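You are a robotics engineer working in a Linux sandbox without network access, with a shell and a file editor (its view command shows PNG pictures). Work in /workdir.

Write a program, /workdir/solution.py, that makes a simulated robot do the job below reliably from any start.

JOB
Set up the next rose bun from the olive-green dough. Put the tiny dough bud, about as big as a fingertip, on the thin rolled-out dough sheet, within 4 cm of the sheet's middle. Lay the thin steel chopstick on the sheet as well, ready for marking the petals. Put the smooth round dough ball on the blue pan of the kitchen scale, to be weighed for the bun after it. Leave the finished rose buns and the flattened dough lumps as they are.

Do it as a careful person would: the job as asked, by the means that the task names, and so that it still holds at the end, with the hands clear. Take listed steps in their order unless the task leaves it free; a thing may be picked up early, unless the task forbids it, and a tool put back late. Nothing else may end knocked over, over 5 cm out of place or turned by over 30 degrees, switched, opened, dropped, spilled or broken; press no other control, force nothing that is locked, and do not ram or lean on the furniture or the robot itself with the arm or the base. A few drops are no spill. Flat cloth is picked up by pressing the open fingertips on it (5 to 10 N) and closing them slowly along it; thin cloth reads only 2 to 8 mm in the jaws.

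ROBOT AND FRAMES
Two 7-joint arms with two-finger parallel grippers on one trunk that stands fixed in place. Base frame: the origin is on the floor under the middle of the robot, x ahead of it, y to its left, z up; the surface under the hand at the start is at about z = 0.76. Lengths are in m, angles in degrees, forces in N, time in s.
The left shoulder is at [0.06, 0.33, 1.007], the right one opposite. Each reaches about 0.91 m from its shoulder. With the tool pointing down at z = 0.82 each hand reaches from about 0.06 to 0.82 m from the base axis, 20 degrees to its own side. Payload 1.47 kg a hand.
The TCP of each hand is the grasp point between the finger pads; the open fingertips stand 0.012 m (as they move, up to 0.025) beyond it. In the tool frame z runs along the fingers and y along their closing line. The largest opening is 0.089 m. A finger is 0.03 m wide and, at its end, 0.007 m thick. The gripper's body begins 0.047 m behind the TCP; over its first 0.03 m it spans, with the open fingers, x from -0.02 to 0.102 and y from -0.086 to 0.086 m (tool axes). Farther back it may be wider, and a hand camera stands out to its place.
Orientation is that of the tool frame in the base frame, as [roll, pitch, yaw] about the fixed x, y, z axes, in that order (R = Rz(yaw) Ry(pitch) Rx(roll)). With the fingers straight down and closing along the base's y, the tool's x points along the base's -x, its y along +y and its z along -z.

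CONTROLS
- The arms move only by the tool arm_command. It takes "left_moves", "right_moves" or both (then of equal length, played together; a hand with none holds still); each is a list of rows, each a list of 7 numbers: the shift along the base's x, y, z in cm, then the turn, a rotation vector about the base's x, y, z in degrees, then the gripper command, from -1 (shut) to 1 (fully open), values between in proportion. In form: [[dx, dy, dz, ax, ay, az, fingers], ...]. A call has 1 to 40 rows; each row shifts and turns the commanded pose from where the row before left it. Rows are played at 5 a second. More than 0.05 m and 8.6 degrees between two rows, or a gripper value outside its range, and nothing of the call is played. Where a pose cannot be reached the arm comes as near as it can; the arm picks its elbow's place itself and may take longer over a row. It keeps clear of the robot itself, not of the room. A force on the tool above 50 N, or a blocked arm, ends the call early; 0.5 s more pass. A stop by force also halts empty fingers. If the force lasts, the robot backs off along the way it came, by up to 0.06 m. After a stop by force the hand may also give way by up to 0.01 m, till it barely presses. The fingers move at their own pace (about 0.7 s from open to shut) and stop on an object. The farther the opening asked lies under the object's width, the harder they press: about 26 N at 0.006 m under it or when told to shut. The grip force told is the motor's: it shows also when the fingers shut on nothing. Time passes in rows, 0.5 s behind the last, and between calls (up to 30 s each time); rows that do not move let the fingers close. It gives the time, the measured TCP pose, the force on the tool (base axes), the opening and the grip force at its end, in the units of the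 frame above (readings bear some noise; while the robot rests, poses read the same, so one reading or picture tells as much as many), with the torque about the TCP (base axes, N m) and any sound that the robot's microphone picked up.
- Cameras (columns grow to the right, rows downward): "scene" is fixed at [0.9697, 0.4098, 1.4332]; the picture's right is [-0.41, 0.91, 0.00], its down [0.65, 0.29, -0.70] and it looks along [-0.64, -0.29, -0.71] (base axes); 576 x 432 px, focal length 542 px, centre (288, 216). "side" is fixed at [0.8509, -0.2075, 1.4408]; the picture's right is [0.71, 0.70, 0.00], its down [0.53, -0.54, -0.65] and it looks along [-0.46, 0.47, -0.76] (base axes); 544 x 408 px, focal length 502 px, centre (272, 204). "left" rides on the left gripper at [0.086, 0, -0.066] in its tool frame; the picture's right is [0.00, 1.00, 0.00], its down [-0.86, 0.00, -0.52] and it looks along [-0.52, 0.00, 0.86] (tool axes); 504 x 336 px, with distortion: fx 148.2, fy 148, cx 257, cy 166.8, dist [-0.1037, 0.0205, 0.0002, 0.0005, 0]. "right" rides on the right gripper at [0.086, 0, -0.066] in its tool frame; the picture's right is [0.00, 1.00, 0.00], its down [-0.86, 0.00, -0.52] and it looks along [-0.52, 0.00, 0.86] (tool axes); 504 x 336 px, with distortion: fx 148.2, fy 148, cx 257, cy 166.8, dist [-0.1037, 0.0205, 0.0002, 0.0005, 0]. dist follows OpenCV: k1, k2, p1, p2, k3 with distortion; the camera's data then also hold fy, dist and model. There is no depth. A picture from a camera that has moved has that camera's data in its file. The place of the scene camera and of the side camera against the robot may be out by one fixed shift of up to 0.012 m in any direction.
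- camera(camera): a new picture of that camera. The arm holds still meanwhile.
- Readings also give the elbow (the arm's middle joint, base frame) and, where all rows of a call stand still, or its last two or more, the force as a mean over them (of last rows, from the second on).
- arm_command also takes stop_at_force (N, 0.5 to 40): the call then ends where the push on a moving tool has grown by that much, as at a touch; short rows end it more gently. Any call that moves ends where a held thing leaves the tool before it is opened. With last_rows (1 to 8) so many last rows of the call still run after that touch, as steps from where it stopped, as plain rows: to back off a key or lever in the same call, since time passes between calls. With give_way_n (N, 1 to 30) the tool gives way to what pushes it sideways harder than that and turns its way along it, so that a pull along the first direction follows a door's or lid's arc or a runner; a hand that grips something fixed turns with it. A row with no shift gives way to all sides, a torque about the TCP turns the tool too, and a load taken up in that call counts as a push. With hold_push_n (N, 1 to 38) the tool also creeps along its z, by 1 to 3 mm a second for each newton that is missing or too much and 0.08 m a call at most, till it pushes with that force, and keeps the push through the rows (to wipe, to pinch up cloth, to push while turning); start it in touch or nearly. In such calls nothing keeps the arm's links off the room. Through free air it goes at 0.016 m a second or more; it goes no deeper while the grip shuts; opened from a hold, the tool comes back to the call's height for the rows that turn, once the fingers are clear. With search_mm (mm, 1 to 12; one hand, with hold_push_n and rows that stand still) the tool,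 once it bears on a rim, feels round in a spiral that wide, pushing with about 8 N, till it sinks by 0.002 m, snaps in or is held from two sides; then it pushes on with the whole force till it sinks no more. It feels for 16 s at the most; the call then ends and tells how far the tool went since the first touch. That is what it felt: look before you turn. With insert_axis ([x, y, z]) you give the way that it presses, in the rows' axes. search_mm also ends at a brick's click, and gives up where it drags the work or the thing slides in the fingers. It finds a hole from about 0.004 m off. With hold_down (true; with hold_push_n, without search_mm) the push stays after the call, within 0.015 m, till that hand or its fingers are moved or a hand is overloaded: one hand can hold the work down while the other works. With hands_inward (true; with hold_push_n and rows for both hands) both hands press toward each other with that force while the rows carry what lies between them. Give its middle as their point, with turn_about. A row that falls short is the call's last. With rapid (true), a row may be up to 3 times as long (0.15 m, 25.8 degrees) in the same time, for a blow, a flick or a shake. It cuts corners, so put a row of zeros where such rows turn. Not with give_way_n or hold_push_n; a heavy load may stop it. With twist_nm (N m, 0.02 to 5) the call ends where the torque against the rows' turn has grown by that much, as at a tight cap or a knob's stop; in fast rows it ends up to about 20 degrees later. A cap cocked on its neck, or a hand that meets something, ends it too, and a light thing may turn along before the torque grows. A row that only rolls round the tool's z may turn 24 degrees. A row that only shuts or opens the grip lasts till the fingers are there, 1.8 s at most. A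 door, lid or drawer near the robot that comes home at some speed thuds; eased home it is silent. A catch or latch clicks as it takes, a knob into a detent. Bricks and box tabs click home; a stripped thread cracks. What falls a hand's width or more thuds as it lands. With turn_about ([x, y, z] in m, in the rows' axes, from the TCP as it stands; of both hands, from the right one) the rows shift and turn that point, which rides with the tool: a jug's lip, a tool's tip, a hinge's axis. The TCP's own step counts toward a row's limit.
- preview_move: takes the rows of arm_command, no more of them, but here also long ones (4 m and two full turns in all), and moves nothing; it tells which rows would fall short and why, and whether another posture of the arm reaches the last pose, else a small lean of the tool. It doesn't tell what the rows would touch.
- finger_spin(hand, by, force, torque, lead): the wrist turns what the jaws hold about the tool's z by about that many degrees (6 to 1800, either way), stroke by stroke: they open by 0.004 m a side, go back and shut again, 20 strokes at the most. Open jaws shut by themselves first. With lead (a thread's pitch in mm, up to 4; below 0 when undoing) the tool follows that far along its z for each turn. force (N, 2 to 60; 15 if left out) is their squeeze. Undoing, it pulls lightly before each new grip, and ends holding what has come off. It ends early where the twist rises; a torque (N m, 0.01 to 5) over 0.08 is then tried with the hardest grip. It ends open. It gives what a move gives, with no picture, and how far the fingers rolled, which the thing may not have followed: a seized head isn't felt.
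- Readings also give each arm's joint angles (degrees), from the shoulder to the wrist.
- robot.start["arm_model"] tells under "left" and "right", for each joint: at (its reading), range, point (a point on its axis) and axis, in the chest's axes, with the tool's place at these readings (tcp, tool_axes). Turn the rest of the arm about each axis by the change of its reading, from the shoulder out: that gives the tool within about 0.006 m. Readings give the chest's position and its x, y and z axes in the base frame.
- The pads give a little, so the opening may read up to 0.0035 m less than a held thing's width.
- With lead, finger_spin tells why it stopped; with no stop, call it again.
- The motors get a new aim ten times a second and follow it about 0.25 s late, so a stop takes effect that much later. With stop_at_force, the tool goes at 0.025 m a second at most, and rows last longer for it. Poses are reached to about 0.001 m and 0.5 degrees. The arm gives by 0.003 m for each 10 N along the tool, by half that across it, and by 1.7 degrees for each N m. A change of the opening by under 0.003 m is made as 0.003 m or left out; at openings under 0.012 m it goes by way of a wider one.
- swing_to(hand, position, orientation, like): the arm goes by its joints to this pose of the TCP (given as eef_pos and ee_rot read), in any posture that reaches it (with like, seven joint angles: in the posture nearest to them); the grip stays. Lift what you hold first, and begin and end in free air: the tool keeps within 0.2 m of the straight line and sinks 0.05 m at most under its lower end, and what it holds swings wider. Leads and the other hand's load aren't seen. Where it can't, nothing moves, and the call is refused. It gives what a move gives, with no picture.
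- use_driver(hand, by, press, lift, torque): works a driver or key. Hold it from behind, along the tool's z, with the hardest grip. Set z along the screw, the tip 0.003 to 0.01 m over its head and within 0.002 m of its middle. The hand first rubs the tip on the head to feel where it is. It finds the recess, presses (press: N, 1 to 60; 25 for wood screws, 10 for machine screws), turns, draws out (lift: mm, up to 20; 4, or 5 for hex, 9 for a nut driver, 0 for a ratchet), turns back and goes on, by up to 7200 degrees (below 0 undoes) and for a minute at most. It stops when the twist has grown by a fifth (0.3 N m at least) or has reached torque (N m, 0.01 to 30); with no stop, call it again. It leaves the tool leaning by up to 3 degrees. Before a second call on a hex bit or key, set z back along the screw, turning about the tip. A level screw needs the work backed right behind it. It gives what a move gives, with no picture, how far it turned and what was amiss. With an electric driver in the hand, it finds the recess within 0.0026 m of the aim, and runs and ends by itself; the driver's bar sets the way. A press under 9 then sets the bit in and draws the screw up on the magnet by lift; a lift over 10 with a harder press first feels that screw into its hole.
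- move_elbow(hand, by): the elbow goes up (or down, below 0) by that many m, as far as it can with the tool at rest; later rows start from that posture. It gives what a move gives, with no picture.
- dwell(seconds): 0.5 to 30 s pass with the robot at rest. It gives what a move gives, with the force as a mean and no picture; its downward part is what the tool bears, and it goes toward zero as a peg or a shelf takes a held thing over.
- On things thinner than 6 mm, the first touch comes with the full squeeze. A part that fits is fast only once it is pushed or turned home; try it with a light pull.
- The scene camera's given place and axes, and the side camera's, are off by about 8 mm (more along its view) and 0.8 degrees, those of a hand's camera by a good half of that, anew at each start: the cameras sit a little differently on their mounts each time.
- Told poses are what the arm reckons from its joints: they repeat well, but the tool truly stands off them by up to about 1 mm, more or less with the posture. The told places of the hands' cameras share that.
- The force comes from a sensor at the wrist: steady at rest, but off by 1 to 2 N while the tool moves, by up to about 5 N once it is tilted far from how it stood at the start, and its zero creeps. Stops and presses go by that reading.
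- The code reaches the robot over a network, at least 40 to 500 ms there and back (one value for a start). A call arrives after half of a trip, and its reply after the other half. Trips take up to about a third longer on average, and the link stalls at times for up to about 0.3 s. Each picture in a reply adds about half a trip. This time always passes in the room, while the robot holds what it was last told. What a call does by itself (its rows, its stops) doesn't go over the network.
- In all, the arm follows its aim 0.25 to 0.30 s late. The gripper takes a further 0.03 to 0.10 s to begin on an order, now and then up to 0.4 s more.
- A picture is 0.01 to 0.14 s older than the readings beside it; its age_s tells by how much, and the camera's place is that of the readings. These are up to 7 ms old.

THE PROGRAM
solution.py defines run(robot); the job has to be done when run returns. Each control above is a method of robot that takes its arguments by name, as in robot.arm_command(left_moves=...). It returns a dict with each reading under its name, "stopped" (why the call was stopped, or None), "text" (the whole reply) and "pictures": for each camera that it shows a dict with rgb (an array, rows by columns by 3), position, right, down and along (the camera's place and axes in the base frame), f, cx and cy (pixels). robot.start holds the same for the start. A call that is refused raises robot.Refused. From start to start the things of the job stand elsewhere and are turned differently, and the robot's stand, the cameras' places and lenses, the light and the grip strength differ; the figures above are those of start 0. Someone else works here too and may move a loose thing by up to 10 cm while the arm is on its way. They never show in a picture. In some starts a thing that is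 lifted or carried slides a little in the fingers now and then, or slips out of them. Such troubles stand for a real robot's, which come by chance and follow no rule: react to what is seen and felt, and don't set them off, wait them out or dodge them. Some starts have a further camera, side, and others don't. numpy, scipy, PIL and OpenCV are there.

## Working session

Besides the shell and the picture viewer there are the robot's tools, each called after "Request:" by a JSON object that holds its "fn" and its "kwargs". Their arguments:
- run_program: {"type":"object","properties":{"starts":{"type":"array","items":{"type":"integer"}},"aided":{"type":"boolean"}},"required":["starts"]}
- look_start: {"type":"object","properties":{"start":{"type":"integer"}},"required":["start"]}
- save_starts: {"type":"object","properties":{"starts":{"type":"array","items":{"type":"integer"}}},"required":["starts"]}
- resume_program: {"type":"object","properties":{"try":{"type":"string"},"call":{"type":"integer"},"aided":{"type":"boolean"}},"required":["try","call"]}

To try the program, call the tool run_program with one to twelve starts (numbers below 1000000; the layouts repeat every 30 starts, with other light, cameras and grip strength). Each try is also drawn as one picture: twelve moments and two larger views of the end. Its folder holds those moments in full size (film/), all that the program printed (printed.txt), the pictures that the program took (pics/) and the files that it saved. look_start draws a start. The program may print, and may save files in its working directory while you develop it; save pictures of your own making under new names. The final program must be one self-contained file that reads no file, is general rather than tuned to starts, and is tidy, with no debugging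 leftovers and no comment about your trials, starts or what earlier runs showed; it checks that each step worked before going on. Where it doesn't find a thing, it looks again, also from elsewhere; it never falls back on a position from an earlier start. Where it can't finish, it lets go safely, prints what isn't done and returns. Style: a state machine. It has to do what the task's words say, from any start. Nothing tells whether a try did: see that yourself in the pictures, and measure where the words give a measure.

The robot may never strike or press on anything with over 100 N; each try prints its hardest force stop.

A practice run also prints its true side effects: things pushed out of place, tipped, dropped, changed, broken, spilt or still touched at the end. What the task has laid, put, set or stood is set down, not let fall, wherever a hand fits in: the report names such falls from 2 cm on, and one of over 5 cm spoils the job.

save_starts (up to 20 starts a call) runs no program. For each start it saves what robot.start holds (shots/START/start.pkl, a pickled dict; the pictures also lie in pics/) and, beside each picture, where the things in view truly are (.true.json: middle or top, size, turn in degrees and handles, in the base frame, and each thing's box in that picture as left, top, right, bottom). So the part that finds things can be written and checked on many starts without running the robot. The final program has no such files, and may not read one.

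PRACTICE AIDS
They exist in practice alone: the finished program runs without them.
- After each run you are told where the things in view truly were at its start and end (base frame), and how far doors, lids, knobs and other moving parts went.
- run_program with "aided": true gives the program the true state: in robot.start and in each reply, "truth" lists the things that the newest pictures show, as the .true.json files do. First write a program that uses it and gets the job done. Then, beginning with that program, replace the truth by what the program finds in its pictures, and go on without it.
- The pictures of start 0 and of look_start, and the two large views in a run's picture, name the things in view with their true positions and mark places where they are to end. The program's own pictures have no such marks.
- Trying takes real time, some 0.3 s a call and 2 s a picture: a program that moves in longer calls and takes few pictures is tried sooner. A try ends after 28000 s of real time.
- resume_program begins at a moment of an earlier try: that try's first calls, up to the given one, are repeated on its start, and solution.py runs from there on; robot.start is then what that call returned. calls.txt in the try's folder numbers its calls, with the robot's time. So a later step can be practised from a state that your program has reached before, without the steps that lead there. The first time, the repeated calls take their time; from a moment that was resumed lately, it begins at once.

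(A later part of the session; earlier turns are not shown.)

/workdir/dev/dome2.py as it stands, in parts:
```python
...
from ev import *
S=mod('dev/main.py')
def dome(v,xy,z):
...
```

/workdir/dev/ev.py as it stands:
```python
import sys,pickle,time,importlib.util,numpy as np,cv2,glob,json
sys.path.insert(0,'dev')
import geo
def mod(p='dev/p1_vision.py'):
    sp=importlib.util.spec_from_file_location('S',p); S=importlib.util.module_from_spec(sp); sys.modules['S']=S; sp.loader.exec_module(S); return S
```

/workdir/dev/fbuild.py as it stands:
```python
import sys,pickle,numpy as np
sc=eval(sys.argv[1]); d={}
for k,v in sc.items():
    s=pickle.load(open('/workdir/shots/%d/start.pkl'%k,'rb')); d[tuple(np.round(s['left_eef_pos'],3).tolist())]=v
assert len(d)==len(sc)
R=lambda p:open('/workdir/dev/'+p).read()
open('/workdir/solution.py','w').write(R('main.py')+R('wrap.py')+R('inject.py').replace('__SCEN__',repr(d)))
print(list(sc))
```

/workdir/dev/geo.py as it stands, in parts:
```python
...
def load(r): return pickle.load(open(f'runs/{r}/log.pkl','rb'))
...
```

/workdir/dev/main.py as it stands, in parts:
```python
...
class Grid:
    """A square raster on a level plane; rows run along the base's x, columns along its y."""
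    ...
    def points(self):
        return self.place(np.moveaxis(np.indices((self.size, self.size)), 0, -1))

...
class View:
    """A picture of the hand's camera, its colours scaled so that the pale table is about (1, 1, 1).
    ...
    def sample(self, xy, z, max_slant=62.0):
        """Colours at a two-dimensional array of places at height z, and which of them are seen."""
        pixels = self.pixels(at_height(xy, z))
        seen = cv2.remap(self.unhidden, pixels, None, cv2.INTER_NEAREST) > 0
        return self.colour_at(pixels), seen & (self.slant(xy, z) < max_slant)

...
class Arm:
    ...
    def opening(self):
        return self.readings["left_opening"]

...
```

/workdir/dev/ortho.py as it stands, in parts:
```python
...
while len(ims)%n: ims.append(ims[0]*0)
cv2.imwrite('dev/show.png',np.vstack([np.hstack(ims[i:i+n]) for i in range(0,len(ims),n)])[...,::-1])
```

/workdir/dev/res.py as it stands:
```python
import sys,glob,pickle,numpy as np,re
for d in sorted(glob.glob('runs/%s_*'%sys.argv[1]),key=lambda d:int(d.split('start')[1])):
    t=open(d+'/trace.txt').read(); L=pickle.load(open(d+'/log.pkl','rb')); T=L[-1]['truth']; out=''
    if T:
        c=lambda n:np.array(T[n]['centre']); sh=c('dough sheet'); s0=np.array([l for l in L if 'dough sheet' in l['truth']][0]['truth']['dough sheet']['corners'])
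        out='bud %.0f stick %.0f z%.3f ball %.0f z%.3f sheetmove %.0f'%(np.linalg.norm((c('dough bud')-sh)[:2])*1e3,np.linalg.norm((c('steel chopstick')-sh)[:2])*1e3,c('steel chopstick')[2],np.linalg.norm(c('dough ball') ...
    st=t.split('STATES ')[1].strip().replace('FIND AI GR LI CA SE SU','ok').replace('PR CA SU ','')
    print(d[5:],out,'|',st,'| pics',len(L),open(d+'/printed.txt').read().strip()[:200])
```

Request:
{"fn": "run_program", "kwargs": {"starts": [0,2,14,4], "aided": true}}

```text
start 0: the program ran to its end; ended at 274 s after 161 calls; force stops 0; side effects: steel chopstick was let fall 2 cm into its place; picture: runs/011_start0/film.png
truly, at the start (base frame, m): dough bud middle [0.39, 0.13, 0.765]; dough sheet middle [0.481, 0.229, 0.761], its own corners [[0.432, 0.279, 0.761], [0.444, 0.169, 0.761], [0.549, 0.202, 0.761], [0.517, 0.291, 0.761]], 100% lying open; steel chopstick middle [0.629, 0.055, 0.763], turned -92.0 degrees; dough ball middle [0.59, 0.15, 0.774]; scale's pan top [0.497, 0.018, 0.795], turned -88.0 degrees; fresh rose bun middle [0.54, 0.398, 0.771]; fresh rose bun middle [0.464, 0.402, 0.77]; fresh rose bun middle [0.526, 0.472, 0.771]; paper liner middle [0.543, 0.397, 0.76], its own corners [[0.513, 0.426, 0.76], [0.515, 0.368, 0.76], [0.572, 0.368, 0.761], [0.571, 0.425, 0.76]], 100% lying open; fresh rose bun middle [0.601, 0.399, 0.772]; fresh rose bun middle [0.445, 0.474, 0.771]; paper liner middle [0.461, 0.406, 0.76], its own corners [[0.432, 0.435, 0.76], [0.431, 0.377, 0.76], [0.49, 0.378, 0.76], [0.49, 0.436, 0.76]], 100% lying open; paper liner middle [0.525, 0.468, 0.76], its own corners [[0.497, 0.497, 0.76], [0.495, 0.438, 0.76], [0.554, 0.44, 0.76], [0.554, 0.497, 0.76]], 100%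 lying open; paper liner middle [0.448, 0.473, 0.76], its own corners [[0.418, 0.502, 0.76], [0.419, 0.444, 0.76], [0.477, 0.443, 0.76], [0.476, 0.501, 0.76]], 100% lying open; fresh rose bun middle [0.608, 0.474, 0.771]; paper liner middle [0.601, 0.396, 0.76], its own corners [[0.572, 0.425, 0.76], [0.572, 0.367, 0.76], [0.63, 0.367, 0.76], [0.63, 0.425, 0.76]], 100% lying open
truly, at the end (base frame, m): dough bud middle [0.472, 0.214, 0.766]; dough sheet middle [0.481, 0.229, 0.761], its own corners [[0.432, 0.279, 0.761], [0.444, 0.169, 0.761], [0.549, 0.202, 0.761], [0.517, 0.291, 0.761]], 100% lying open; steel chopstick middle [0.507, 0.24, 0.765], turned 1.0 degrees; dough ball middle [0.497, 0.018, 0.809]; scale's pan top [0.497, 0.017, 0.795], turned -89.0 degrees; kitchen scale middle [0.47, 0.013, 0.777], turned -90.0 degrees; scale's TARE key middle [0.407, -0.011, 0.781], slid to -0.0 (shut 0.0, open 0.002); scale's ON key middle [0.409, -0.036, 0.781], slid to -0.0 (shut 0.0, open 0.002); fresh rose bun middle [0.623, 0.237, 0.772]; paper liner middle [0.623, 0.24, 0.76], its own corners [[0.593, 0.27, 0.76], [0.594, 0.211, 0.76], [0.652, 0.211, 0.76], [0.652, 0.269, 0.76]], 100% lying open; fresh rose bun middle [0.635, 0.323, 0.773]; fresh rose bun middle [0.464, 0.402, 0.77]; paper liner middle [0.631, 0.322, 0.76], its own corners [[0.601, 0.351, 0.76], [0.602, 0.292, 0.76], [0.66, 0.292, 0.76], [0.659, 0.35, 0.76]], 100% lying open; fresh rose bun middle [0.54, 0.398, 0.771]; paper liner middle [0.461, 0.406, 0.76], its own corners [[0.432, 0.435, 0.76], [0.431, 0.377, 0.76], [0.49, 0.378, 0.76], [0.49, 0.436, 0.76]], 100% lying open; dough piece middle [0.729, 0.167, 0.768]
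truly, parts that move: scale's TARE key slides from 0 (shut) to 2 (open) mm: -0 at the start, -0 to -0 on the way, -0 at the end; scale's ON key slides from 0 (shut) to 2 (open) mm: -0 at the start, -0 to -0 on the way, -0 at the end
faults [('slip', 'bud', 'CARRY', 0.4), ('slip', 'stick', 'CARRY', 0.3), ('slip', 'ball', 'CARRY', 0.3)]

start 2: the program ran to its end; ended at 308 s after 156 calls; force stops 0; side effects: steel chopstick was let fall 2 cm into its place; picture: runs/011_start2/film.png
truly, at the start (base frame, m): dough bud middle [0.34, 0.08, 0.765]; dough sheet middle [0.431, 0.178, 0.761], its own corners [[0.382, 0.229, 0.761], [0.394, 0.119, 0.761], [0.499, 0.152, 0.761], [0.467, 0.241, 0.761]], 100% lying open; steel chopstick middle [0.575, -0.009, 0.763], turned 73.0 degrees; dough ball middle [0.54, 0.1, 0.774]; scale's pan top [0.447, -0.033, 0.795], turned -89.0 degrees; kitchen scale middle [0.42, -0.037, 0.777], turned -90.0 degrees; fresh rose bun middle [0.415, 0.352, 0.77]; fresh rose bun middle [0.49, 0.348, 0.771]; scale's TARE key middle [0.357, -0.061, 0.781], slid to -0.0 (shut 0.0, open 0.002); paper liner middle [0.411, 0.356, 0.76], its own corners [[0.382, 0.385, 0.76], [0.382, 0.327, 0.76], [0.44, 0.328, 0.76], [0.441, 0.386, 0.76]], 100% lying open; scale's ON key middle [0.359, -0.086, 0.781], slid to -0.0 (shut 0.0, open 0.002); fresh rose bun middle [0.395, 0.424, 0.771]; paper liner middle [0.493, 0.347, 0.76], its own corners [[0.463, 0.376, 0.76], [0.465, 0.318, 0.76], [0.522, 0.318, 0.761], [0.521, 0.375, 0.76]], 100% lying open; fresh rose bun middle [0.476, 0.422, 0.771]; paper liner middle [0.398, 0.422, 0.76], its own corners [[0.368, 0.452, 0.76], [0.369, 0.394, 0.76], [0.427, 0.393, 0.76], [0.426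, 0.451, 0.76]], 100% lying open; fresh rose bun middle [0.551, 0.349, 0.772]
truly, at the end (base frame, m): dough bud middle [0.424, 0.185, 0.767]; dough sheet middle [0.431, 0.178, 0.761], its own corners [[0.382, 0.229, 0.761], [0.394, 0.119, 0.761], [0.499, 0.152, 0.761], [0.467, 0.241, 0.761]], 100% lying open; steel chopstick middle [0.44, 0.172, 0.765], turned 66.0 degrees; dough ball middle [0.449, -0.032, 0.809]; scale's pan top [0.447, -0.033, 0.795], turned -89.0 degrees; kitchen scale middle [0.42, -0.037, 0.777], turned -90.0 degrees; scale's TARE key middle [0.357, -0.061, 0.781], slid to -0.0 (shut 0.0, open 0.002); scale's ON key middle [0.359, -0.086, 0.781], slid to -0.0 (shut 0.0, open 0.002); fresh rose bun middle [0.573, 0.187, 0.772]; paper liner middle [0.573, 0.19, 0.76], its own corners [[0.543, 0.22, 0.76], [0.544, 0.161, 0.76], [0.602, 0.161, 0.76], [0.602, 0.219, 0.76]], 100% lying open; fresh rose bun middle [0.585, 0.273, 0.773]; fresh rose bun middle [0.415, 0.352, 0.77]; paper liner middle [0.581, 0.271, 0.76], its own corners [[0.551, 0.301, 0.76], [0.552, 0.242, 0.76], [0.61, 0.242, 0.76], [0.609, 0.3, 0.76]], 100% lying open; fresh rose bun middle [0.49, 0.348, 0.771]; paper liner middle [0.411, 0.356, 0.76], its own corners [[0.382, 0.385, 0.76], [0.382, 0.327, 0.76], [0.44, 0.328, 0.76], [0.441, 0.386, 0.76]], 100% lying open; dough crumb middle [0.577, -0.114, 0.762], turned -90.0 degrees
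truly, parts that move: scale's TARE key slides from 0 (shut) to 2 (open) mm: -0 at the start, -0 to -0 on the way, -0 at the end; scale's ON key slides from 0 (shut) to 2 (open) mm: -0 at the start, -0 to -0 on the way, -0 at the end
faults [('slip', 'bud', 'LIFT', 1.0), ('slip', 'stick', 'CARRY', 0.55), ('slip', 'ball', 'CARRY', 0.5)]

start 14: the program ran to its end; ended at 299 s after 139 calls; force stops 0; side effects: steel chopstick was let fall 2 cm into its place; picture: runs/011_start14/film.png
truly, at the start (base frame, m): dough bud middle [0.39, 0.08, 0.765]; dough sheet middle [0.481, 0.179, 0.761], its own corners [[0.432, 0.229, 0.761], [0.444, 0.119, 0.761], [0.549, 0.152, 0.761], [0.517, 0.241, 0.761]], 100% lying open; steel chopstick middle [0.631, 0.024, 0.763], turned 88.0 degrees; dough ball middle [0.59, 0.1, 0.774]; scale's pan top [0.497, -0.032, 0.795], turned -88.0 degrees; kitchen scale middle [0.47, -0.037, 0.777], turned -90.0 degrees; scale's TARE key middle [0.407, -0.061, 0.781], slid to -0.0 (shut 0.0, open 0.002); scale's ON key middle [0.409, -0.086, 0.781], slid to -0.0 (shut 0.0, open 0.002); fresh rose bun middle [0.54, 0.348, 0.771]; fresh rose bun middle [0.464, 0.352, 0.77]; fresh rose bun middle [0.526, 0.422, 0.771]; fresh rose bun middle [0.445, 0.424, 0.771]; paper liner middle [0.543, 0.347, 0.76], its own corners [[0.513, 0.376, 0.76], [0.515, 0.318, 0.76], [0.572, 0.318, 0.761], [0.571, 0.375, 0.76]], 100% lying open; fresh rose bun middle [0.601, 0.349, 0.772]; paper liner middle [0.461, 0.356, 0.76], its own corners [[0.432, 0.385, 0.76], [0.431, 0.327, 0.76], [0.49, 0.328, 0.76], [0.49, 0.386, 0.76]], 100% lying open; paper liner middle [0.525, 0.418, 0.76], its own corners [[0.497, 0.447, 0.76], [0.495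, 0.388, 0.76], [0.554, 0.39, 0.76], [0.554, 0.447, 0.76]], 100% lying open
truly, at the end (base frame, m): dough bud middle [0.471, 0.19, 0.767]; dough sheet middle [0.481, 0.179, 0.761], its own corners [[0.432, 0.229, 0.761], [0.444, 0.119, 0.761], [0.549, 0.152, 0.761], [0.517, 0.241, 0.761]], 100% lying open; steel chopstick middle [0.491, 0.185, 0.765], turned 87.0 degrees; dough ball middle [0.497, -0.032, 0.809]; scale's pan top [0.497, -0.033, 0.795], turned -89.0 degrees; kitchen scale middle [0.47, -0.037, 0.777], turned -90.0 degrees; scale's TARE key middle [0.407, -0.061, 0.781], slid to -0.0 (shut 0.0, open 0.002); scale's ON key middle [0.409, -0.086, 0.781], slid to -0.0 (shut 0.0, open 0.002); fresh rose bun middle [0.623, 0.187, 0.772]; paper liner middle [0.623, 0.19, 0.76], its own corners [[0.593, 0.22, 0.76], [0.594, 0.161, 0.76], [0.652, 0.161, 0.76], [0.652, 0.219, 0.76]], 100% lying open; fresh rose bun middle [0.635, 0.273, 0.773]; fresh rose bun middle [0.464, 0.352, 0.77]; paper liner middle [0.631, 0.272, 0.76], its own corners [[0.601, 0.301, 0.76], [0.602, 0.242, 0.76], [0.66, 0.242, 0.76], [0.659, 0.3, 0.76]], 100% lying open; fresh rose bun middle [0.54, 0.348, 0.771]; paper liner middle [0.461, 0.356, 0.76], its own corners [[0.432, 0.385, 0.76], [0.431, 0.327, 0.76], [0.49, 0.328, 0.76], [0.49, 0.386, 0.76]], 100% lying open; dough piece middle [0.729, 0.117, 0.768]
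truly, parts that move: scale's TARE key slides from 0 (shut) to 2 (open) mm: -0 at the start, -0 to -0 on the way, -0 at the end; scale's ON key slides from 0 (shut) to 2 (open) mm: -0 at the start, -0 to -0 on the way, -0 at the end
faults [('slip', 'bud', 'CARRY', 0.6), ('slip', 'stick', 'CARRY', 0.5), ('slip', 'ball', 'CARRY', 0.65)]

start 4: the program ran to its end; ended at 530 s after 297 calls; force stops 0; side effects: none; picture: runs/011_start4/film.png
truly, at the start (base frame, m): dough bud middle [0.39, 0.08, 0.765]; dough sheet middle [0.481, 0.178, 0.761], its own corners [[0.432, 0.229, 0.761], [0.444, 0.119, 0.761], [0.549, 0.152, 0.761], [0.517, 0.241, 0.761]], 100% lying open; steel chopstick middle [0.618, -0.012, 0.763], turned 103.0 degrees; dough ball middle [0.59, 0.1, 0.774]; scale's pan top [0.497, -0.033, 0.795], turned -89.0 degrees; scale's ON key middle [0.409, -0.086, 0.781], slid to -0.0 (shut 0.0, open 0.002); scale's TARE key middle [0.407, -0.061, 0.781], slid to -0.0 (shut 0.0, open 0.002); kitchen scale middle [0.47, -0.037, 0.777], turned -90.0 degrees; fresh rose bun middle [0.465, 0.352, 0.77]; paper liner middle [0.461, 0.356, 0.76], its own corners [[0.432, 0.385, 0.76], [0.432, 0.327, 0.76], [0.49, 0.328, 0.76], [0.491, 0.386, 0.76]], 100% lying open; fresh rose bun middle [0.54, 0.348, 0.771]; fresh rose bun middle [0.445, 0.424, 0.771]; paper liner middle [0.543, 0.347, 0.76], its own corners [[0.513, 0.376, 0.76], [0.515, 0.318, 0.76], [0.572, 0.318, 0.761], [0.571, 0.375, 0.76]], 100% lying open; paper liner middle [0.448, 0.422, 0.76], its own corners [[0.418, 0.452, 0.76], [0.419, 0.394, 0.76], [0.477, 0.393, 0.76], [0.476, 0.451, 0.76]], 100% lying open; fresh rose bun middle [0.526, 0.422, 0.771]; fresh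 rose bun middle [0.601, 0.349, 0.772]
truly, at the end (base frame, m): dough bud middle [0.481, 0.182, 0.769]; dough sheet middle [0.481, 0.178, 0.761], its own corners [[0.432, 0.229, 0.761], [0.444, 0.119, 0.761], [0.549, 0.152, 0.761], [0.517, 0.241, 0.761]], 100% lying open; steel chopstick middle [0.455, 0.152, 0.765], turned 121.0 degrees; dough ball middle [0.63, 0.02, 0.774]; scale's pan top [0.497, -0.033, 0.795], turned -89.0 degrees; kitchen scale middle [0.47, -0.037, 0.777], turned -90.0 degrees; scale's TARE key middle [0.407, -0.061, 0.781], slid to -0.0 (shut 0.0, open 0.002); scale's ON key middle [0.409, -0.086, 0.781], slid to -0.0 (shut 0.0, open 0.002); fresh rose bun middle [0.623, 0.187, 0.772]; paper liner middle [0.623, 0.19, 0.76], its own corners [[0.593, 0.22, 0.76], [0.594, 0.161, 0.76], [0.652, 0.161, 0.76], [0.652, 0.219, 0.76]], 100% lying open; fresh rose bun middle [0.635, 0.273, 0.773]; fresh rose bun middle [0.465, 0.352, 0.77]; paper liner middle [0.631, 0.271, 0.76], its own corners [[0.601, 0.301, 0.76], [0.602, 0.242, 0.76], [0.66, 0.242, 0.76], [0.659, 0.3, 0.76]], 100% lying open; fresh rose bun middle [0.54, 0.348, 0.771]; paper liner middle [0.461, 0.356, 0.76], its own corners [[0.432, 0.385, 0.76], [0.432, 0.327, 0.76], [0.49, 0.328, 0.76], [0.491, 0.386, 0.76]], 100% lying open; dough piece middle [0.729, 0.117, 0.768]
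truly, parts that move: scale's ON key slides from 0 (shut) to 2 (open) mm: -0 at the start, -0 to -0 on the way, -0 at the end; scale's TARE key slides from 0 (shut) to 2 (open) mm: -0 at the start, -0 to -0 on the way, -0 at the end
faults [('move', 'bud', 'AIM', (0.0, 0.09)), ('move', 'stick', 'AIM', (0.03, 0.0, 20)), ('move', 'ball', 'GRASP', (0.04, -0.08))]
Not done: the dough ball was not seen on the scale's pan; it could not be taken there.
```

```bash
cd /workdir && python dev/res.py 011; awk '/FAULT \(.move., .ball/{f=1} f' runs/011_start4/trace.txt | grep -v "^    rows" | cut -c1-170 | head -60
```

```text
011_start0 bud 17 stick 28 z0.765 ball 1 z0.809 sheetmove 0 | ok ok FIND AI GR LI CA LET_GO:chopstick SU ok FIND AI GR LI CA LET_GO:ball SU ok WI | pics 35 faults [('slip', 'bud', 'CARRY', 0.4), ('slip', 'stick', 'CARRY', 0.3), ('slip', 'ball', 'CARRY', 0.3)]
011_start2 bud 10 stick 11 z0.765 ball 2 z0.809 sheetmove 0 | FIND AI GR LI LET_GO:bud SU ok FIND AI GR LI CA LET_GO:chopstick SU ok FIND AI GR LI CA LET_GO:ball SU ok WI | pics 34 faults [('slip', 'bud', 'LIFT', 1.0), ('slip', 'stick', 'CARRY', 0.55), ('slip', 'ball', 'CARRY', 0.5)]
011_start4 bud 4 stick 37 z0.765 ball 143 z0.774 sheetmove 1 | FIND AI ok FIND AI ok FIND AI GR LI LET_GO:ball SU FIND AI GR LI CA LET_GO:ball SU FIND AI GR LI CA LET_GO:ball SU FIND AI GR LI CA LET_GO:ball SU FIND AI GR LI CA LET_GO:ball SU FIND AI GR LI CA LET_GO:ball SU FIND AI GR LI CA LET_GO:ball SU FIND SU WI | pics 59 faults [('move', 'bud', 'AIM', (0.0, 0.09)), ('move', 'stick', 'AIM', (0.03, 0.0, 20)), ('move', 'ball', 'GRASP', (0.04, -0.08))]
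Not done: the dough ball was not seen on the scale's pan; it could not
011_start14 bud 15 stick 12 z0.765 ball 1 z0.809 sheetmove 0 | ok ok FIND AI GR LI CA LET_GO:chopstick SU ok ok WI | pics 30 faults [('slip', 'bud', 'CARRY', 0.6), ('slip', 'stick', 'CARRY', 0.5), ('slip', 'ball', 'CARRY', 0.65)]
   FAULT ('move', 'ball', 'GRASP', (0.04, -0.08))
      TRUTH dough ball [0.59, 0.1, 0.774] -> [0.589, 0.1, 0.831] None
      TRUTH dough ball [0.589, 0.1, 0.831] -> [0.629, 0.02, 0.83] None
      TRUTH dough ball [0.629, 0.02, 0.83] -> [0.63, 0.02, 0.774] None
   FAULT END
GRASP dough ball
LIFT dough ball
    pic 21_LIFT_ball
      dough_in_jaws dough ball -> False
LET_GO dough ball
SURVEY dough ball
    pic 22_SURVEY_ball
      find_sheet -> [0.4768, 0.1821]
      find_scale -> [0.4949, -0.0309]
      find_round dough bud -> xy [0.4827, 0.1724] z0.760 s0.61 a0.0
      find_round dough bud -> None
      find_stick -> xy [0.4489, 0.1572] z0.760 s0.62 a120.9
      find_stick -> None
      find_round dough ball -> xy [0.468, 0.1759] z0.760 s0.51 a0.0
      find_round dough ball -> None
FIND dough ball
    pic 23_FIND_ball
      find_round dough ball -> xy [0.4712, 0.1691] z0.760 s0.46 a0.0
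      plan_grasp dough ball -> xy [0.4712, 0.1691] yaw30.0 off0.000
AIM dough ball
    pic 24_AIM_ball
      find_round dough ball -> xy [0.4732, 0.1739] z0.760 s0.54 a0.0
GRASP dough ball
LIFT dough ball
    pic 25_LIFT_ball
      dough_in_jaws dough ball -> True
CARRY dough ball
      plan_release dough ball -> xy [0.4949, -0.0309] yaw30.0 off0.000
      way_is_free dough ball -> False
    pic 26_CARRY_ball
      dough_in_jaws dough ball -> False
LET_GO dough ball
SURVEY dough ball
    pic 27_SURVEY_ball
      find_sheet -> [0.4766, 0.1822]
      find_scale -> [0.4946, -0.0312]
      find_round dough bud -> xy [0.4773, 0.1824] z0.760 s0.71 a0.0
      find_round dough bud -> None
      find_stick -> xy [0.4498, 0.1554] z0.760 s0.61 a120.9
      find_stick -> None
      find_round dough ball -> None
      find_round dough ball -> None
FIND dough ball
    pic 28_FIND_ball
      find_round dough ball -> xy [0.4706, 0.1744] z0.760 s0.47 a0.0
      plan_grasp dough ball -> xy [0.4706, 0.1744] yaw30.0 off0.000
AIM dough ball
    pic 29_AIM_ball
      find_round dough ball -> xy [0.4731, 0.1746] z0.760 s0.55 a0.0
GRASP dough ball
LIFT dough ball
    pic 30_LIFT_ball
      dough_in_jaws dough ball -> True
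CARRY dough ball
      plan_release dough ball -> xy [0.4946, -0.0312] yaw30.0 off0.000
```

```bash
cd /workdir && awk '/FAULT \(.slip., .stick/{f=1} /^FIND dough ball/{f=0} f' runs/011_start14/trace.txt | cut -c1-190 | head -90
```

```text
   FAULT ('slip', 'stick', 'CARRY', 0.5)
      TRUTH steel chopstick [0.631, 0.024, 0.809] -> [0.563, 0.092, 0.809] 73.0
    rows 5 [-6.7, 6.9, -0.0, 0.0, 0.0, -15.0] w0.0000 | t 161.7 [0.5648, 0.0961, 0.8294] [-179.9, 0.0, 73.4] F [0.1, -0.2, -0.6] w 0.0056 g 27.0 j7 96  
      TRUTH steel chopstick [0.563, 0.092, 0.809] -> [0.563, 0.095, 0.782] 73.0
    rows 4 [0.0, 0.0, 0.0, 0.0, 0.0, 0.0] w0.0196 | t 163.8 [0.5648, 0.0961, 0.8294] [-179.9, 0.0, 73.4] F [-0.1, -0.2, -0.3] w 0.0201 g 0.1 j7 96  
    rows 2 [0.0, 0.0, 0.0, 0.0, 0.0, 0.0] w0.0000 | t 165.5 [0.5648, 0.0961, 0.8294] [-179.9, 0.0, 73.4] F [-0.2, -0.2, -0.3] w 0.0 g 22.7 j7 96  
    rows 7 [-6.7, 6.9, -0.0, -0.0, 0.0, -15.0] w0.0000 | t 171.6 [0.4985, 0.1644, 0.8293] [-180.0, -0.1, 58.5] F [0.0, -0.3, -0.1] w 0.0 g 22.9 j7 78  
    pic 16_CARRY_chopstick
LET_GO chopstick
    rows 4 [0.0, 0.0, 0.0, 0.0, 0.0, 0.0] w0.0150 | t 174.5 [0.4986, 0.1643, 0.8293] [-180.0, -0.1, 58.5] F [0.1, -0.2, -0.2] w 0.0149 g 0.1 j7 78  
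SURVEY chopstick
    rows 5 [0.0, 0.0, 4.6, 0.0, 0.0, -0.0] w0.0150 | t 176.6 [0.4985, 0.1644, 0.8749] [-180.0, -0.1, 58.5] F [0.1, 0.2, -0.4] w 0.0149 g 0.0 j7 79  
    rows 10 [-4.2, -7.0, 4.5, -0.1, 0.1, -58.5] w0.0150 | t 179.7 [0.4567, 0.095, 0.9195] [-179.7, 0.0, -0.3] F [-0.1, -0.1, -0.3] w 0.0149 g 0.0 j7 31  
    pic 17_SURVEY_chopstick
      find_sheet -> [0.4777, 0.1813]
      find_scale -> [0.4959, -0.0324]
      find_round dough bud -> xy [0.4682, 0.189] z0.760 s0.66 a0.0
      find_round dough bud -> None
      find_stick -> xy [0.5615, 0.0857] z0.760 s0.47 a73.3
      find_stick -> None
      find_round dough ball -> xy [0.589, 0.1009] z0.760 s0.89 a0.0
      find_round dough ball -> None
FIND chopstick
    rows 2 [0.0, 0.0, 0.0, 0.0, 0.0, 0.0] w0.0150 | t 184.1 [0.4568, 0.0951, 0.9195] [-179.7, 0.0, -0.3] F [0.2, 0.1, 0.0] w 0.0149 g 0.1 j7 31  
    rows 5 [6.0, -0.9, -4.4, -0.3, 0.0, 0.3] w0.0150 | t 186.2 [0.5168, 0.0857, 0.8749] [180.0, 0.1, 0.2] F [0.2, -0.2, -0.1] w 0.0149 g 0.0 j7 28  
    pic 18_FIND_chopstick
      find_stick -> xy [0.5496, 0.0756] z0.760 s0.44 a69.1
      find_stick -> None
      plan_grasp chopstick -> xy [0.546, 0.0662] yaw69.1 off0.010
AIM chopstick
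    rows 12 [2.9, -1.9, 0.0, 0.1, -0.1, 68.9] w0.0150 | t 191.6 [0.5454, 0.0667, 0.8748] [-180.0, 0.1, 68.9] F [0.1, 0.3, -0.2] w 0.0149 g 0.1 j7 95  
    rows 4 [0.1, -0.0, -3.5, 0.1, -0.0, 0.2] w0.0150 | t 193.4 [0.5462, 0.0664, 0.8408] [179.8, -0.3, 69.4] F [0.2, 0.2, -0.5] w 0.0149 g 0.1 j7 95  
    pic 19_AIM_chopstick
      find_stick -> xy [0.5623, 0.09] z0.760 s0.38 a71.7
    rows 3 [0.7, -0.3, -0.1, -0.2, 0.3, 2.3] w0.0150 | t 196.0 [0.5536, 0.0637, 0.8396] [-179.9, 0.1, 71.4] F [0.3, 0.0, -0.1] w 0.0149 g 0.1 j7 96  
    pic 20_AIM_chopstick
      find_stick -> xy [0.5615, 0.0914] z0.760 s0.44 a71.5
GRASP chopstick
    rows 3 [-0.1, 0.0, -1.0, 0.1, -0.1, 0.1] w0.0150 | t 198.6 [0.5526, 0.0638, 0.8301] [-179.9, 0.1, 71.4] F [0.2, 0.4, -0.4] w 0.0149 g 0.1 j7 96  
    rows 12 [-0.0, 0.0, -3.8, 0.0, 0.0, -0.0] w0.0150 | t 202.2 [0.5522, 0.0637, 0.7921] [-179.9, 0.1, 71.4] F [0.1, 0.5, -0.2] w 0.0149 g 0.2 j7 96  
    rows 11 [0.0, 0.0, -1.6, 0.0, 0.0, -0.0] w0.0150 | t 204.5 [0.5523, 0.0641, 0.7857] [-179.9, 0.1, 71.4] F [-0.3, 0.3, 0.1] w 0.0149 g 0.1 j7 96 stopped in row 6 (left hand): the force on
    rows 3 [0.0, 0.0, -0.1, 0.0, 0.0, -0.0] w0.0150 | t 206.2 [0.5524, 0.0641, 0.7857] [-179.9, 0.1, 71.4] F [-0.4, 0.6, 2.3] w 0.0149 g 0.1 j7 96  
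    rows 2 [0.0, 0.0, 0.0, 0.0, 0.0, 0.0] w0.0000 | t 208.1 [0.5526, 0.0641, 0.7852] [180.0, 0.0, 71.6] F [0.4, 0.5, 1.5] w 0.0053 g 26.8 j7 96  
LIFT chopstick
      TRUTH steel chopstick [0.563, 0.096, 0.782] -> [0.562, 0.096, 0.797] 72.0
    rows 4 [0.0, 0.0, 1.6, 0.0, 0.0, 0.0] w0.0000 | t 210.0 [0.5521, 0.0642, 0.8] [180.0, 0.1, 71.6] F [0.1, 0.2, -0.4] w 0.0053 g 26.2 j7 96  
    pic 21_LIFT_chopstick
CARRY chopstick
      plan_release chopstick -> xy [0.4891, 0.1553] yaw86.5 off0.010
      way_is_free chopstick -> False
      TRUTH steel chopstick [0.562, 0.096, 0.797] -> [0.562, 0.096, 0.827] 72.0
    rows 5 [0.0, 0.0, 3.0, -0.0, 0.0, 0.0] w0.0000 | t 213.1 [0.5519, 0.0646, 0.8294] [180.0, 0.1, 71.6] F [0.2, 0.4, -0.6] w 0.0053 g 26.8 j7 97  
      TRUTH steel chopstick [0.562, 0.096, 0.827] -> [0.491, 0.188, 0.827] 87.0
    rows 8 [-6.3, 9.1, 0.0, -0.0, -0.0, 14.9] w0.0000 | t 219.1 [0.4893, 0.155, 0.83] [-180.0, 0.2, 86.7] F [0.2, 0.1, -0.5] w 0.0053 g 26.5 j7 106  
    pic 22_CARRY_chopstick
      stands_over chopstick -> True
SET_DOWN chopstick
      TRUTH steel chopstick [0.491, 0.188, 0.827] -> [0.491, 0.188, 0.788] 87.0
    rows 16 [0.0, 0.0, -3.9, 0.0, -0.0, 0.0] w0.0000 | t 224.1 [0.4891, 0.1549, 0.7906] [-180.0, 0.2, 86.7] F [-0.4, 0.4, -0.7] w 0.0053 g 26.3 j7 104  
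      TRUTH steel chopstick [0.491, 0.188, 0.788] -> [0.491, 0.185, 0.765] 87.0
    rows 4 [0.0, 0.0, 0.0, 0.0, 0.0, 0.0] w0.0098 | t 225.9 [0.4892, 0.155, 0.7908] [-180.0, 0.2, 86.7] F [-0.2, -0.1, -0.4] w 0.0099 g 0.0 j7 104  
    rows 4 [0.0, 0.0, 0.0, 0.0, 0.0, 0.0] w0.0150 | t 228.0 [0.4892, 0.1549, 0.7908] [-180.0, 0.2, 86.7] F [-0.1, 0.2, -0.2] w 0.0149 g 0.0 j7 104  
    rows 8 [0.0, 0.0, 5.1, 0.0, -0.0, 0.0] w0.0150 | t 230.6 [0.4895, 0.155, 0.8423] [179.9, 0.2, 86.7] F [-0.2, -0.2, -0.7] w 0.0149 g 0.1 j7 106  
SURVEY chopstick
    rows 4 [0.0, 0.0, 3.3, 0.0, -0.0, 0.0] w0.0150 | t 232.5 [0.4894, 0.1547, 0.8755] [179.9, 0.2, 86.7] F [0.0, 0.2, -0.5] w 0.0149 g 0.0 j7 107  
    rows 14 [-3.3, -6.0, 4.5, 0.3, -0.1, -86.7] w0.0150 | t 236.4 [0.4571, 0.0949, 0.9194] [179.9, -0.1, -0.2] F [0.1, 0.0, -0.7] w 0.0149 g 0.1 j7 30  
    pic 23_SURVEY_chopstick
      find_sheet -> [0.4776, 0.181]
      find_scale -> [0.4958, -0.0327]
      find_round dough bud -> xy [0.4682, 0.1892] z0.760 s0.65 a0.0
      find_round dough bud -> None
      find_stick -> xy [0.4888, 0.1853] z0.760 s0.66 a87.3
      find_stick -> None
      find_round dough ball -> xy [0.5891, 0.1006] z0.760 s0.89 a0.0
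      find_round dough ball -> None
```

```bash
cd /workdir && python dev/fbuild.py "{1:[('move','bud','FIND',(-0.075,0.06),'ball')], 5:[('move','bud','FIND',(-0.055,0.04),'ball')], 9:[('move','bud','FIND',(-0.09,0.04),'ball')]}"; cp solution.py /tmp/s.py
```

```text
[1, 5, 9]
```

Request:
{"fn": "run_program", "kwargs": {"starts": [1,5,9], "aided": true}}

```text
start 1: the program ran to its end; ended at 193 s after 107 calls; force stops 0; side effects: none; picture: runs/012_start1/film.png
truly, at the start (base frame, m): dough bud middle [0.34, 0.08, 0.765]; dough sheet middle [0.431, 0.178, 0.761], its own corners [[0.382, 0.229, 0.761], [0.394, 0.119, 0.761], [0.499, 0.152, 0.761], [0.467, 0.241, 0.761]], 100% lying open; steel chopstick middle [0.592, -0.024, 0.763], turned -89.0 degrees; dough ball middle [0.54, 0.1, 0.774]; scale's pan top [0.447, -0.033, 0.795], turned -89.0 degrees; fresh rose bun middle [0.415, 0.352, 0.77]; kitchen scale middle [0.42, -0.037, 0.777], turned -90.0 degrees; fresh rose bun middle [0.395, 0.424, 0.771]; fresh rose bun middle [0.49, 0.348, 0.771]; fresh rose bun middle [0.476, 0.422, 0.771]; paper liner middle [0.411, 0.356, 0.76], its own corners [[0.382, 0.385, 0.76], [0.382, 0.327, 0.76], [0.44, 0.328, 0.76], [0.441, 0.386, 0.76]], 100% lying open; scale's ON key middle [0.359, -0.086, 0.781], slid to -0.0 (shut 0.0, open 0.002); scale's TARE key middle [0.357, -0.061, 0.781], slid to -0.0 (shut 0.0, open 0.002); paper liner middle [0.398, 0.422, 0.76], its own corners [[0.368, 0.452, 0.76], [0.369, 0.394, 0.76], [0.427, 0.393, 0.76], [0.426, 0.451, 0.76]], 100% lying open; paper liner middle [0.475, 0.418, 0.76], its own corners [[0.447, 0.447, 0.76], [0.445, 0.388, 0.76], [0.504, 0.389, 0.76], [0.504, 0.447, 0.76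]], 100% lying open; paper liner middle [0.493, 0.347, 0.76], its own corners [[0.463, 0.376, 0.76], [0.465, 0.318, 0.76], [0.522, 0.318, 0.761], [0.521, 0.375, 0.76]], 100% lying open
truly, at the end (base frame, m): dough bud middle [0.426, 0.195, 0.769]; dough sheet middle [0.431, 0.18, 0.761], its own corners [[0.382, 0.229, 0.761], [0.394, 0.119, 0.761], [0.501, 0.157, 0.761], [0.466, 0.242, 0.761]], 100% lying open; steel chopstick middle [0.411, 0.158, 0.765], turned -75.0 degrees; dough ball middle [0.434, -0.027, 0.809]; scale's pan top [0.447, -0.033, 0.795], turned -89.0 degrees; kitchen scale middle [0.42, -0.037, 0.777], turned -90.0 degrees; scale's TARE key middle [0.357, -0.061, 0.781], slid to -0.0 (shut 0.0, open 0.002); scale's ON key middle [0.359, -0.086, 0.781], slid to -0.0 (shut 0.0, open 0.002); fresh rose bun middle [0.573, 0.187, 0.772]; paper liner middle [0.573, 0.19, 0.76], its own corners [[0.543, 0.22, 0.76], [0.544, 0.161, 0.76], [0.602, 0.161, 0.76], [0.602, 0.219, 0.76]], 100% lying open; fresh rose bun middle [0.585, 0.273, 0.773]; fresh rose bun middle [0.415, 0.352, 0.77]; paper liner middle [0.581, 0.271, 0.76], its own corners [[0.551, 0.301, 0.76], [0.552, 0.242, 0.76], [0.61, 0.242, 0.76], [0.609, 0.3, 0.76]], 100% lying open; fresh rose bun middle [0.49, 0.348, 0.771]; paper liner middle [0.411, 0.356, 0.76], its own corners [[0.382, 0.385, 0.76], [0.382, 0.327, 0.76], [0.44, 0.328, 0.76], [0.441, 0.386, 0.76]], 100% lying open; dough piece middle [0.679, 0.117, 0.768]
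truly, parts that move: scale's ON key slides from 0 (shut) to 2 (open) mm: -0 at the start, -0 to -0 on the way, -0 at the end; scale's TARE key slides from 0 (shut) to 2 (open) mm: -0 at the start, -0 to -0 on the way, -0 at the end
faults [('move', 'bud', 'FIND', (-0.075, 0.06), 'ball')]

start 5: the program ran to its end; ended at 189 s after 105 calls; force stops 0; side effects: none; picture: runs/012_start5/film.png
truly, at the start (base frame, m): dough bud middle [0.39, 0.13, 0.765]; dough sheet middle [0.481, 0.228, 0.761], its own corners [[0.432, 0.279, 0.761], [0.444, 0.169, 0.761], [0.549, 0.202, 0.761], [0.517, 0.291, 0.761]], 100% lying open; steel chopstick middle [0.608, 0.014, 0.763], turned 83.0 degrees; dough ball middle [0.59, 0.15, 0.774]; scale's pan top [0.497, 0.017, 0.795], turned -89.0 degrees; scale's ON key middle [0.409, -0.036, 0.781], slid to -0.0 (shut 0.0, open 0.002); scale's TARE key middle [0.407, -0.011, 0.781], slid to -0.0 (shut 0.0, open 0.002); fresh rose bun middle [0.465, 0.402, 0.77]; kitchen scale middle [0.47, 0.013, 0.777], turned -90.0 degrees; paper liner middle [0.461, 0.406, 0.76], its own corners [[0.432, 0.435, 0.76], [0.432, 0.377, 0.76], [0.49, 0.378, 0.76], [0.491, 0.436, 0.76]], 100% lying open; fresh rose bun middle [0.54, 0.398, 0.771]; fresh rose bun middle [0.445, 0.474, 0.771]; paper liner middle [0.543, 0.397, 0.76], its own corners [[0.513, 0.426, 0.76], [0.515, 0.368, 0.76], [0.572, 0.368, 0.761], [0.572, 0.425, 0.76]], 100% lying open; paper liner middle [0.448, 0.472, 0.76], its own corners [[0.418, 0.502, 0.76], [0.419, 0.444, 0.76], [0.477, 0.443, 0.76], [0.476, 0.501, 0.76]], 100% lying open; fresh rose bun middle [0.526, 0.472, 0.771]; paper liner middle [0.525, 0.468, 0.76], its own corners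 [[0.497, 0.497, 0.76], [0.495, 0.438, 0.76], [0.554, 0.439, 0.76], [0.554, 0.497, 0.76]], 100% lying open
truly, at the end (base frame, m): dough bud middle [0.477, 0.245, 0.768]; dough sheet middle [0.481, 0.228, 0.761], its own corners [[0.432, 0.279, 0.761], [0.444, 0.169, 0.761], [0.549, 0.201, 0.761], [0.517, 0.291, 0.761]], 100% lying open; steel chopstick middle [0.505, 0.244, 0.765], turned 54.0 degrees; dough ball middle [0.495, 0.017, 0.809]; scale's pan top [0.497, 0.017, 0.795], turned -89.0 degrees; kitchen scale middle [0.47, 0.013, 0.777], turned -90.0 degrees; scale's TARE key middle [0.407, -0.011, 0.781], slid to -0.0 (shut 0.0, open 0.002); scale's ON key middle [0.409, -0.036, 0.781], slid to -0.0 (shut 0.0, open 0.002); fresh rose bun middle [0.623, 0.237, 0.772]; paper liner middle [0.623, 0.24, 0.76], its own corners [[0.593, 0.27, 0.76], [0.594, 0.211, 0.76], [0.652, 0.211, 0.76], [0.652, 0.269, 0.76]], 100% lying open; fresh rose bun middle [0.635, 0.323, 0.773]; paper liner middle [0.631, 0.321, 0.76], its own corners [[0.601, 0.351, 0.76], [0.602, 0.292, 0.76], [0.66, 0.292, 0.76], [0.659, 0.35, 0.76]], 100% lying open; fresh rose bun middle [0.465, 0.402, 0.77]; fresh rose bun middle [0.54, 0.398, 0.771]; paper liner middle [0.461, 0.406, 0.76], its own corners [[0.432, 0.435, 0.76], [0.432, 0.377, 0.76], [0.49, 0.378, 0.76], [0.491, 0.436, 0.76]], 100% lying open; dough crumb middle [0.627, -0.064, 0.762], turned -90.0 degrees
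truly, parts that move: scale's ON key slides from 0 (shut) to 2 (open) mm: -0 at the start, -0 to -0 on the way, -0 at the end; scale's TARE key slides from 0 (shut) to 2 (open) mm: -0 at the start, -0 to -0 on the way, -0 at the end
faults [('move', 'bud', 'FIND', (-0.055, 0.04), 'ball')]

start 9: the program ran to its end; ended at 182 s after 103 calls; force stops 0; side effects: none; picture: runs/012_start9/film.png
truly, at the start (base frame, m): dough bud middle [0.39, 0.08, 0.765]; dough sheet middle [0.481, 0.178, 0.761], its own corners [[0.432, 0.229, 0.761], [0.444, 0.119, 0.761], [0.549, 0.152, 0.761], [0.517, 0.241, 0.761]], 100% lying open; steel chopstick middle [0.619, 0.028, 0.763], turned -92.0 degrees; dough ball middle [0.59, 0.1, 0.774]; scale's pan top [0.497, -0.033, 0.795], turned -89.0 degrees; kitchen scale middle [0.47, -0.037, 0.777], turned -90.0 degrees; scale's ON key middle [0.409, -0.086, 0.781], slid to -0.0 (shut 0.0, open 0.002); scale's TARE key middle [0.407, -0.061, 0.781], slid to -0.0 (shut 0.0, open 0.002); fresh rose bun middle [0.465, 0.352, 0.77]; paper liner middle [0.461, 0.356, 0.76], its own corners [[0.432, 0.385, 0.76], [0.432, 0.327, 0.76], [0.49, 0.328, 0.76], [0.491, 0.386, 0.76]], 100% lying open; fresh rose bun middle [0.445, 0.424, 0.771]; fresh rose bun middle [0.54, 0.348, 0.771]; paper liner middle [0.448, 0.422, 0.76], its own corners [[0.418, 0.452, 0.76], [0.419, 0.394, 0.76], [0.477, 0.393, 0.76], [0.476, 0.451, 0.76]], 100% lying open; fresh rose bun middle [0.526, 0.422, 0.771]; paper liner middle [0.543, 0.347, 0.76], its own corners [[0.513, 0.376, 0.76], [0.515, 0.318, 0.76], [0.572, 0.318, 0.761], [0.571, 0.375, 0.76]], 100% lying open; paper liner middle [0.525, 0.418, 0.76], its own corners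 [[0.497, 0.447, 0.76], [0.495, 0.388, 0.76], [0.554, 0.389, 0.76], [0.554, 0.447, 0.76]], 100% lying open
truly, at the end (base frame, m): dough bud middle [0.475, 0.169, 0.769]; dough sheet middle [0.481, 0.178, 0.761], its own corners [[0.432, 0.229, 0.761], [0.444, 0.119, 0.761], [0.549, 0.151, 0.761], [0.517, 0.241, 0.761]], 100% lying open; steel chopstick middle [0.468, 0.199, 0.765], turned -122.0 degrees; dough ball middle [0.494, -0.036, 0.809]; scale's pan top [0.497, -0.033, 0.795], turned -89.0 degrees; kitchen scale middle [0.47, -0.037, 0.777], turned -90.0 degrees; scale's TARE key middle [0.407, -0.061, 0.781], slid to -0.0 (shut 0.0, open 0.002); scale's ON key middle [0.409, -0.086, 0.781], slid to -0.0 (shut 0.0, open 0.002); fresh rose bun middle [0.623, 0.187, 0.772]; paper liner middle [0.623, 0.19, 0.76], its own corners [[0.593, 0.22, 0.76], [0.594, 0.161, 0.76], [0.652, 0.161, 0.76], [0.652, 0.219, 0.76]], 100% lying open; fresh rose bun middle [0.635, 0.273, 0.773]; fresh rose bun middle [0.465, 0.352, 0.77]; paper liner middle [0.631, 0.271, 0.76], its own corners [[0.601, 0.301, 0.76], [0.602, 0.242, 0.76], [0.66, 0.242, 0.76], [0.659, 0.3, 0.76]], 100% lying open; fresh rose bun middle [0.54, 0.348, 0.771]; paper liner middle [0.461, 0.356, 0.76], its own corners [[0.432, 0.385, 0.76], [0.432, 0.327, 0.76], [0.49, 0.328, 0.76], [0.491, 0.386, 0.76]], 100% lying open; dough piece middle [0.729, 0.117, 0.768]
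truly, parts that move: scale's ON key slides from 0 (shut) to 2 (open) mm: -0 at the start, -0 to -0 on the way, -0 at the end; scale's TARE key slides from 0 (shut) to 2 (open) mm: -0 at the start, -0 to -0 on the way, -0 at the end
faults [('move', 'bud', 'FIND', (-0.09, 0.04), 'ball')]
```

```bash
cd /workdir && python dev/res.py 012; for r in 1 5 9; do grep -E "pic |find_round dough ball -> xy|TRUTH dough (ball|sheet)|plan_grasp dough ball" runs/012_start$r/trace.txt | grep -B1 -E "ball" | grep -v "^--" | cut -c1-110 | awk '/pic /{p=$2;next}{print p,$0}' | sed 's/   */ /g'; echo; done; cat > dev/fp2.py <<'E'
import sys; sys.path.insert(0,'dev')
from ev import *
S=mod('dev/main.py'); ims=[]
for a in sys.argv[1:]:
    r,tag=a.split(':'); l=[l for l in geo.load(r) if l['tag'].startswith(tag+'_') and l['cam']=='left'][0]
    v=S.View(l['pic'],l['shift'],l['state']['left_opening']); p=np.array(l['truth']['dough sheet']['centre'][:2])
    G=S.Grid(p,0.09,0.0005); col,seen=v.sample(G.points(),S.TABLE+0.012); im=np.clip(col*180*(0.6+0.4*seen[...,None]),0,255).astype(np.uint8)
    cv2.putText(im,r+':'+l['tag'],(3,12),0,0.4,(255,0,0),1); ims.append(im)
while len(ims)%4: ims.append(ims[0]*0)
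cv2.imwrite('dev/show.png',np.vstack([np.hstack(ims[i:i+4]) for i in range(0,len(ims),4)])[...,::-1])
E
python dev/fp2.py 012_start1:15 012_start1:19 012_start5:13 012_start9:13 011_start4:22 011_start4:23 011_start4:24 011_start4:28
```

```text
012_start1 bud 16 stick 30 z0.765 ball 14 z0.809 sheetmove 5 | ok ok ok WI | pics 22 faults [('move', 'bud', 'FIND', (-0.075, 0.06), 'ball')]
012_start5 bud 17 stick 29 z0.765 ball 2 z0.809 sheetmove 0 | ok ok ok WI | pics 20 faults [('move', 'bud', 'FIND', (-0.055, 0.04), 'ball')]
012_start9 bud 11 stick 25 z0.765 ball 4 z0.809 sheetmove 0 | ok ok ok WI | pics 20 faults [('move', 'bud', 'FIND', (-0.09, 0.04), 'ball')]
2_SURVEY_ find_round dough ball -> xy [0.5393, 0.0999] z0.760 s0.89 a0.0
2_SURVEY_ TRUTH dough ball [0.54, 0.1, 0.774] -> [0.54, 0.1, 0.831] None
2_SURVEY_ TRUTH dough ball [0.54, 0.1, 0.831] -> [0.466, 0.16, 0.829] None
2_SURVEY_ TRUTH dough ball [0.466, 0.16, 0.829] -> [0.466, 0.16, 0.776] None
7_SURVEY_bud find_round dough ball -> xy [0.4687, 0.1664] z0.760 s0.56 a0.0
14_SURVEY_chopstick find_round dough ball -> xy [0.4687, 0.1664] z0.760 s0.56 a0.0
15_FIND_ball find_round dough ball -> xy [0.4672, 0.1677] z0.760 s0.57 a0.0
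15_FIND_ball plan_grasp dough ball -> xy [0.4672, 0.1677] yaw-30.0 off0.000
16_AIM_ball find_round dough ball -> xy [0.4823, 0.1626] z0.760 s0.68 a0.0
17_AIM_ball find_round dough ball -> xy [0.478, 0.1598] z0.760 s0.68 a0.0
17_AIM_ball TRUTH dough ball [0.466, 0.16, 0.776] -> [0.467, 0.164, 0.776] None
17_AIM_ball TRUTH dough ball [0.468, 0.165, 0.776] -> [0.468, 0.165, 0.787] None
18_LIFT_ball TRUTH dough ball [0.468, 0.165, 0.787] -> [0.468, 0.165, 0.815] None
18_LIFT_ball TRUTH dough ball [0.468, 0.165, 0.815] -> [0.434, -0.027, 0.815] None
19_CARRY_ball TRUTH dough ball [0.434, -0.027, 0.815] -> [0.434, -0.027, 0.809] None
20_SURVEY_ball find_round dough ball -> xy [0.4198, -0.0528] z0.760 s0.84 a0.0
20_SURVEY_ball find_round dough ball -> xy [0.4326, -0.0271] z0.795 s0.91 a0.0

2_SURVEY_ find_round dough ball -> xy [0.5882, 0.1491] z0.760 s0.89 a0.0
2_SURVEY_ TRUTH dough ball [0.59, 0.15, 0.774] -> [0.59, 0.15, 0.831] None
2_SURVEY_ TRUTH dough ball [0.59, 0.15, 0.831] -> [0.535, 0.189, 0.83] None
2_SURVEY_ TRUTH dough ball [0.535, 0.189, 0.83] -> [0.535, 0.189, 0.775] None
7_SURVEY_bud find_round dough ball -> xy [0.5233, 0.2013] z0.760 s0.47 a0.0
12_SURVEY_chopstick find_round dough ball -> xy [0.5171, 0.1978] z0.760 s0.51 a0.0
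13_FIND_ball find_round dough ball -> xy [0.5117, 0.2001] z0.760 s0.55 a0.0
13_FIND_ball plan_grasp dough ball -> xy [0.5117, 0.2001] yaw-30.0 off0.000
14_AIM_ball find_round dough ball -> xy [0.5323, 0.1893] z0.760 s0.66 a0.0
15_AIM_ball find_round dough ball -> xy [0.5346, 0.1888] z0.760 s0.72 a0.0
15_AIM_ball TRUTH dough ball [0.535, 0.187, 0.775] -> [0.536, 0.187, 0.786] None
16_LIFT_ball TRUTH dough ball [0.536, 0.187, 0.786] -> [0.536, 0.187, 0.815] None
16_LIFT_ball TRUTH dough ball [0.536, 0.187, 0.815] -> [0.495, 0.015, 0.814] None
17_CARRY_ball TRUTH dough ball [0.495, 0.015, 0.814] -> [0.495, 0.016, 0.809] None
18_SURVEY_ball find_round dough ball -> xy [0.4809, -0.0089] z0.760 s0.84 a0.0
18_SURVEY_ball find_round dough ball -> xy [0.4927, 0.0168] z0.795 s0.90 a0.0

2_SURVEY_ find_round dough ball -> xy [0.587, 0.0995] z0.760 s0.89 a0.0
2_SURVEY_ TRUTH dough ball [0.59, 0.099, 0.774] -> [0.59, 0.099, 0.829] None
2_SURVEY_ TRUTH dough ball [0.59, 0.099, 0.829] -> [0.5, 0.139, 0.828] None
2_SURVEY_ TRUTH dough ball [0.5, 0.139, 0.828] -> [0.5, 0.139, 0.776] None
7_SURVEY_bud find_round dough ball -> xy [0.4916, 0.1494] z0.760 s0.60 a0.0
12_SURVEY_chopstick find_round dough ball -> xy [0.4903, 0.1487] z0.760 s0.58 a0.0
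13_FIND_ball find_round dough ball -> xy [0.4896, 0.1477] z0.760 s0.61 a0.0
13_FIND_ball plan_grasp dough ball -> xy [0.4896, 0.1477] yaw-45.0 off0.000
14_AIM_ball find_round dough ball -> xy [0.4983, 0.1426] z0.760 s0.67 a0.0
15_AIM_ball find_round dough ball -> xy [0.4976, 0.1425] z0.760 s0.71 a0.0
15_AIM_ball TRUTH dough ball [0.501, 0.14, 0.776] -> [0.501, 0.14, 0.787] None
16_LIFT_ball TRUTH dough ball [0.501, 0.14, 0.787] -> [0.501, 0.139, 0.817] None
16_LIFT_ball TRUTH dough ball [0.501, 0.139, 0.817] -> [0.494, -0.036, 0.815] None
17_CARRY_ball TRUTH dough ball [0.494, -0.036, 0.815] -> [0.494, -0.036, 0.809] None
18_SURVEY_ball find_round dough ball -> xy [0.4791, -0.0624] z0.760 s0.85 a0.0
18_SURVEY_ball find_round dough ball -> xy [0.4903, -0.0348] z0.795 s0.91 a0.0
```

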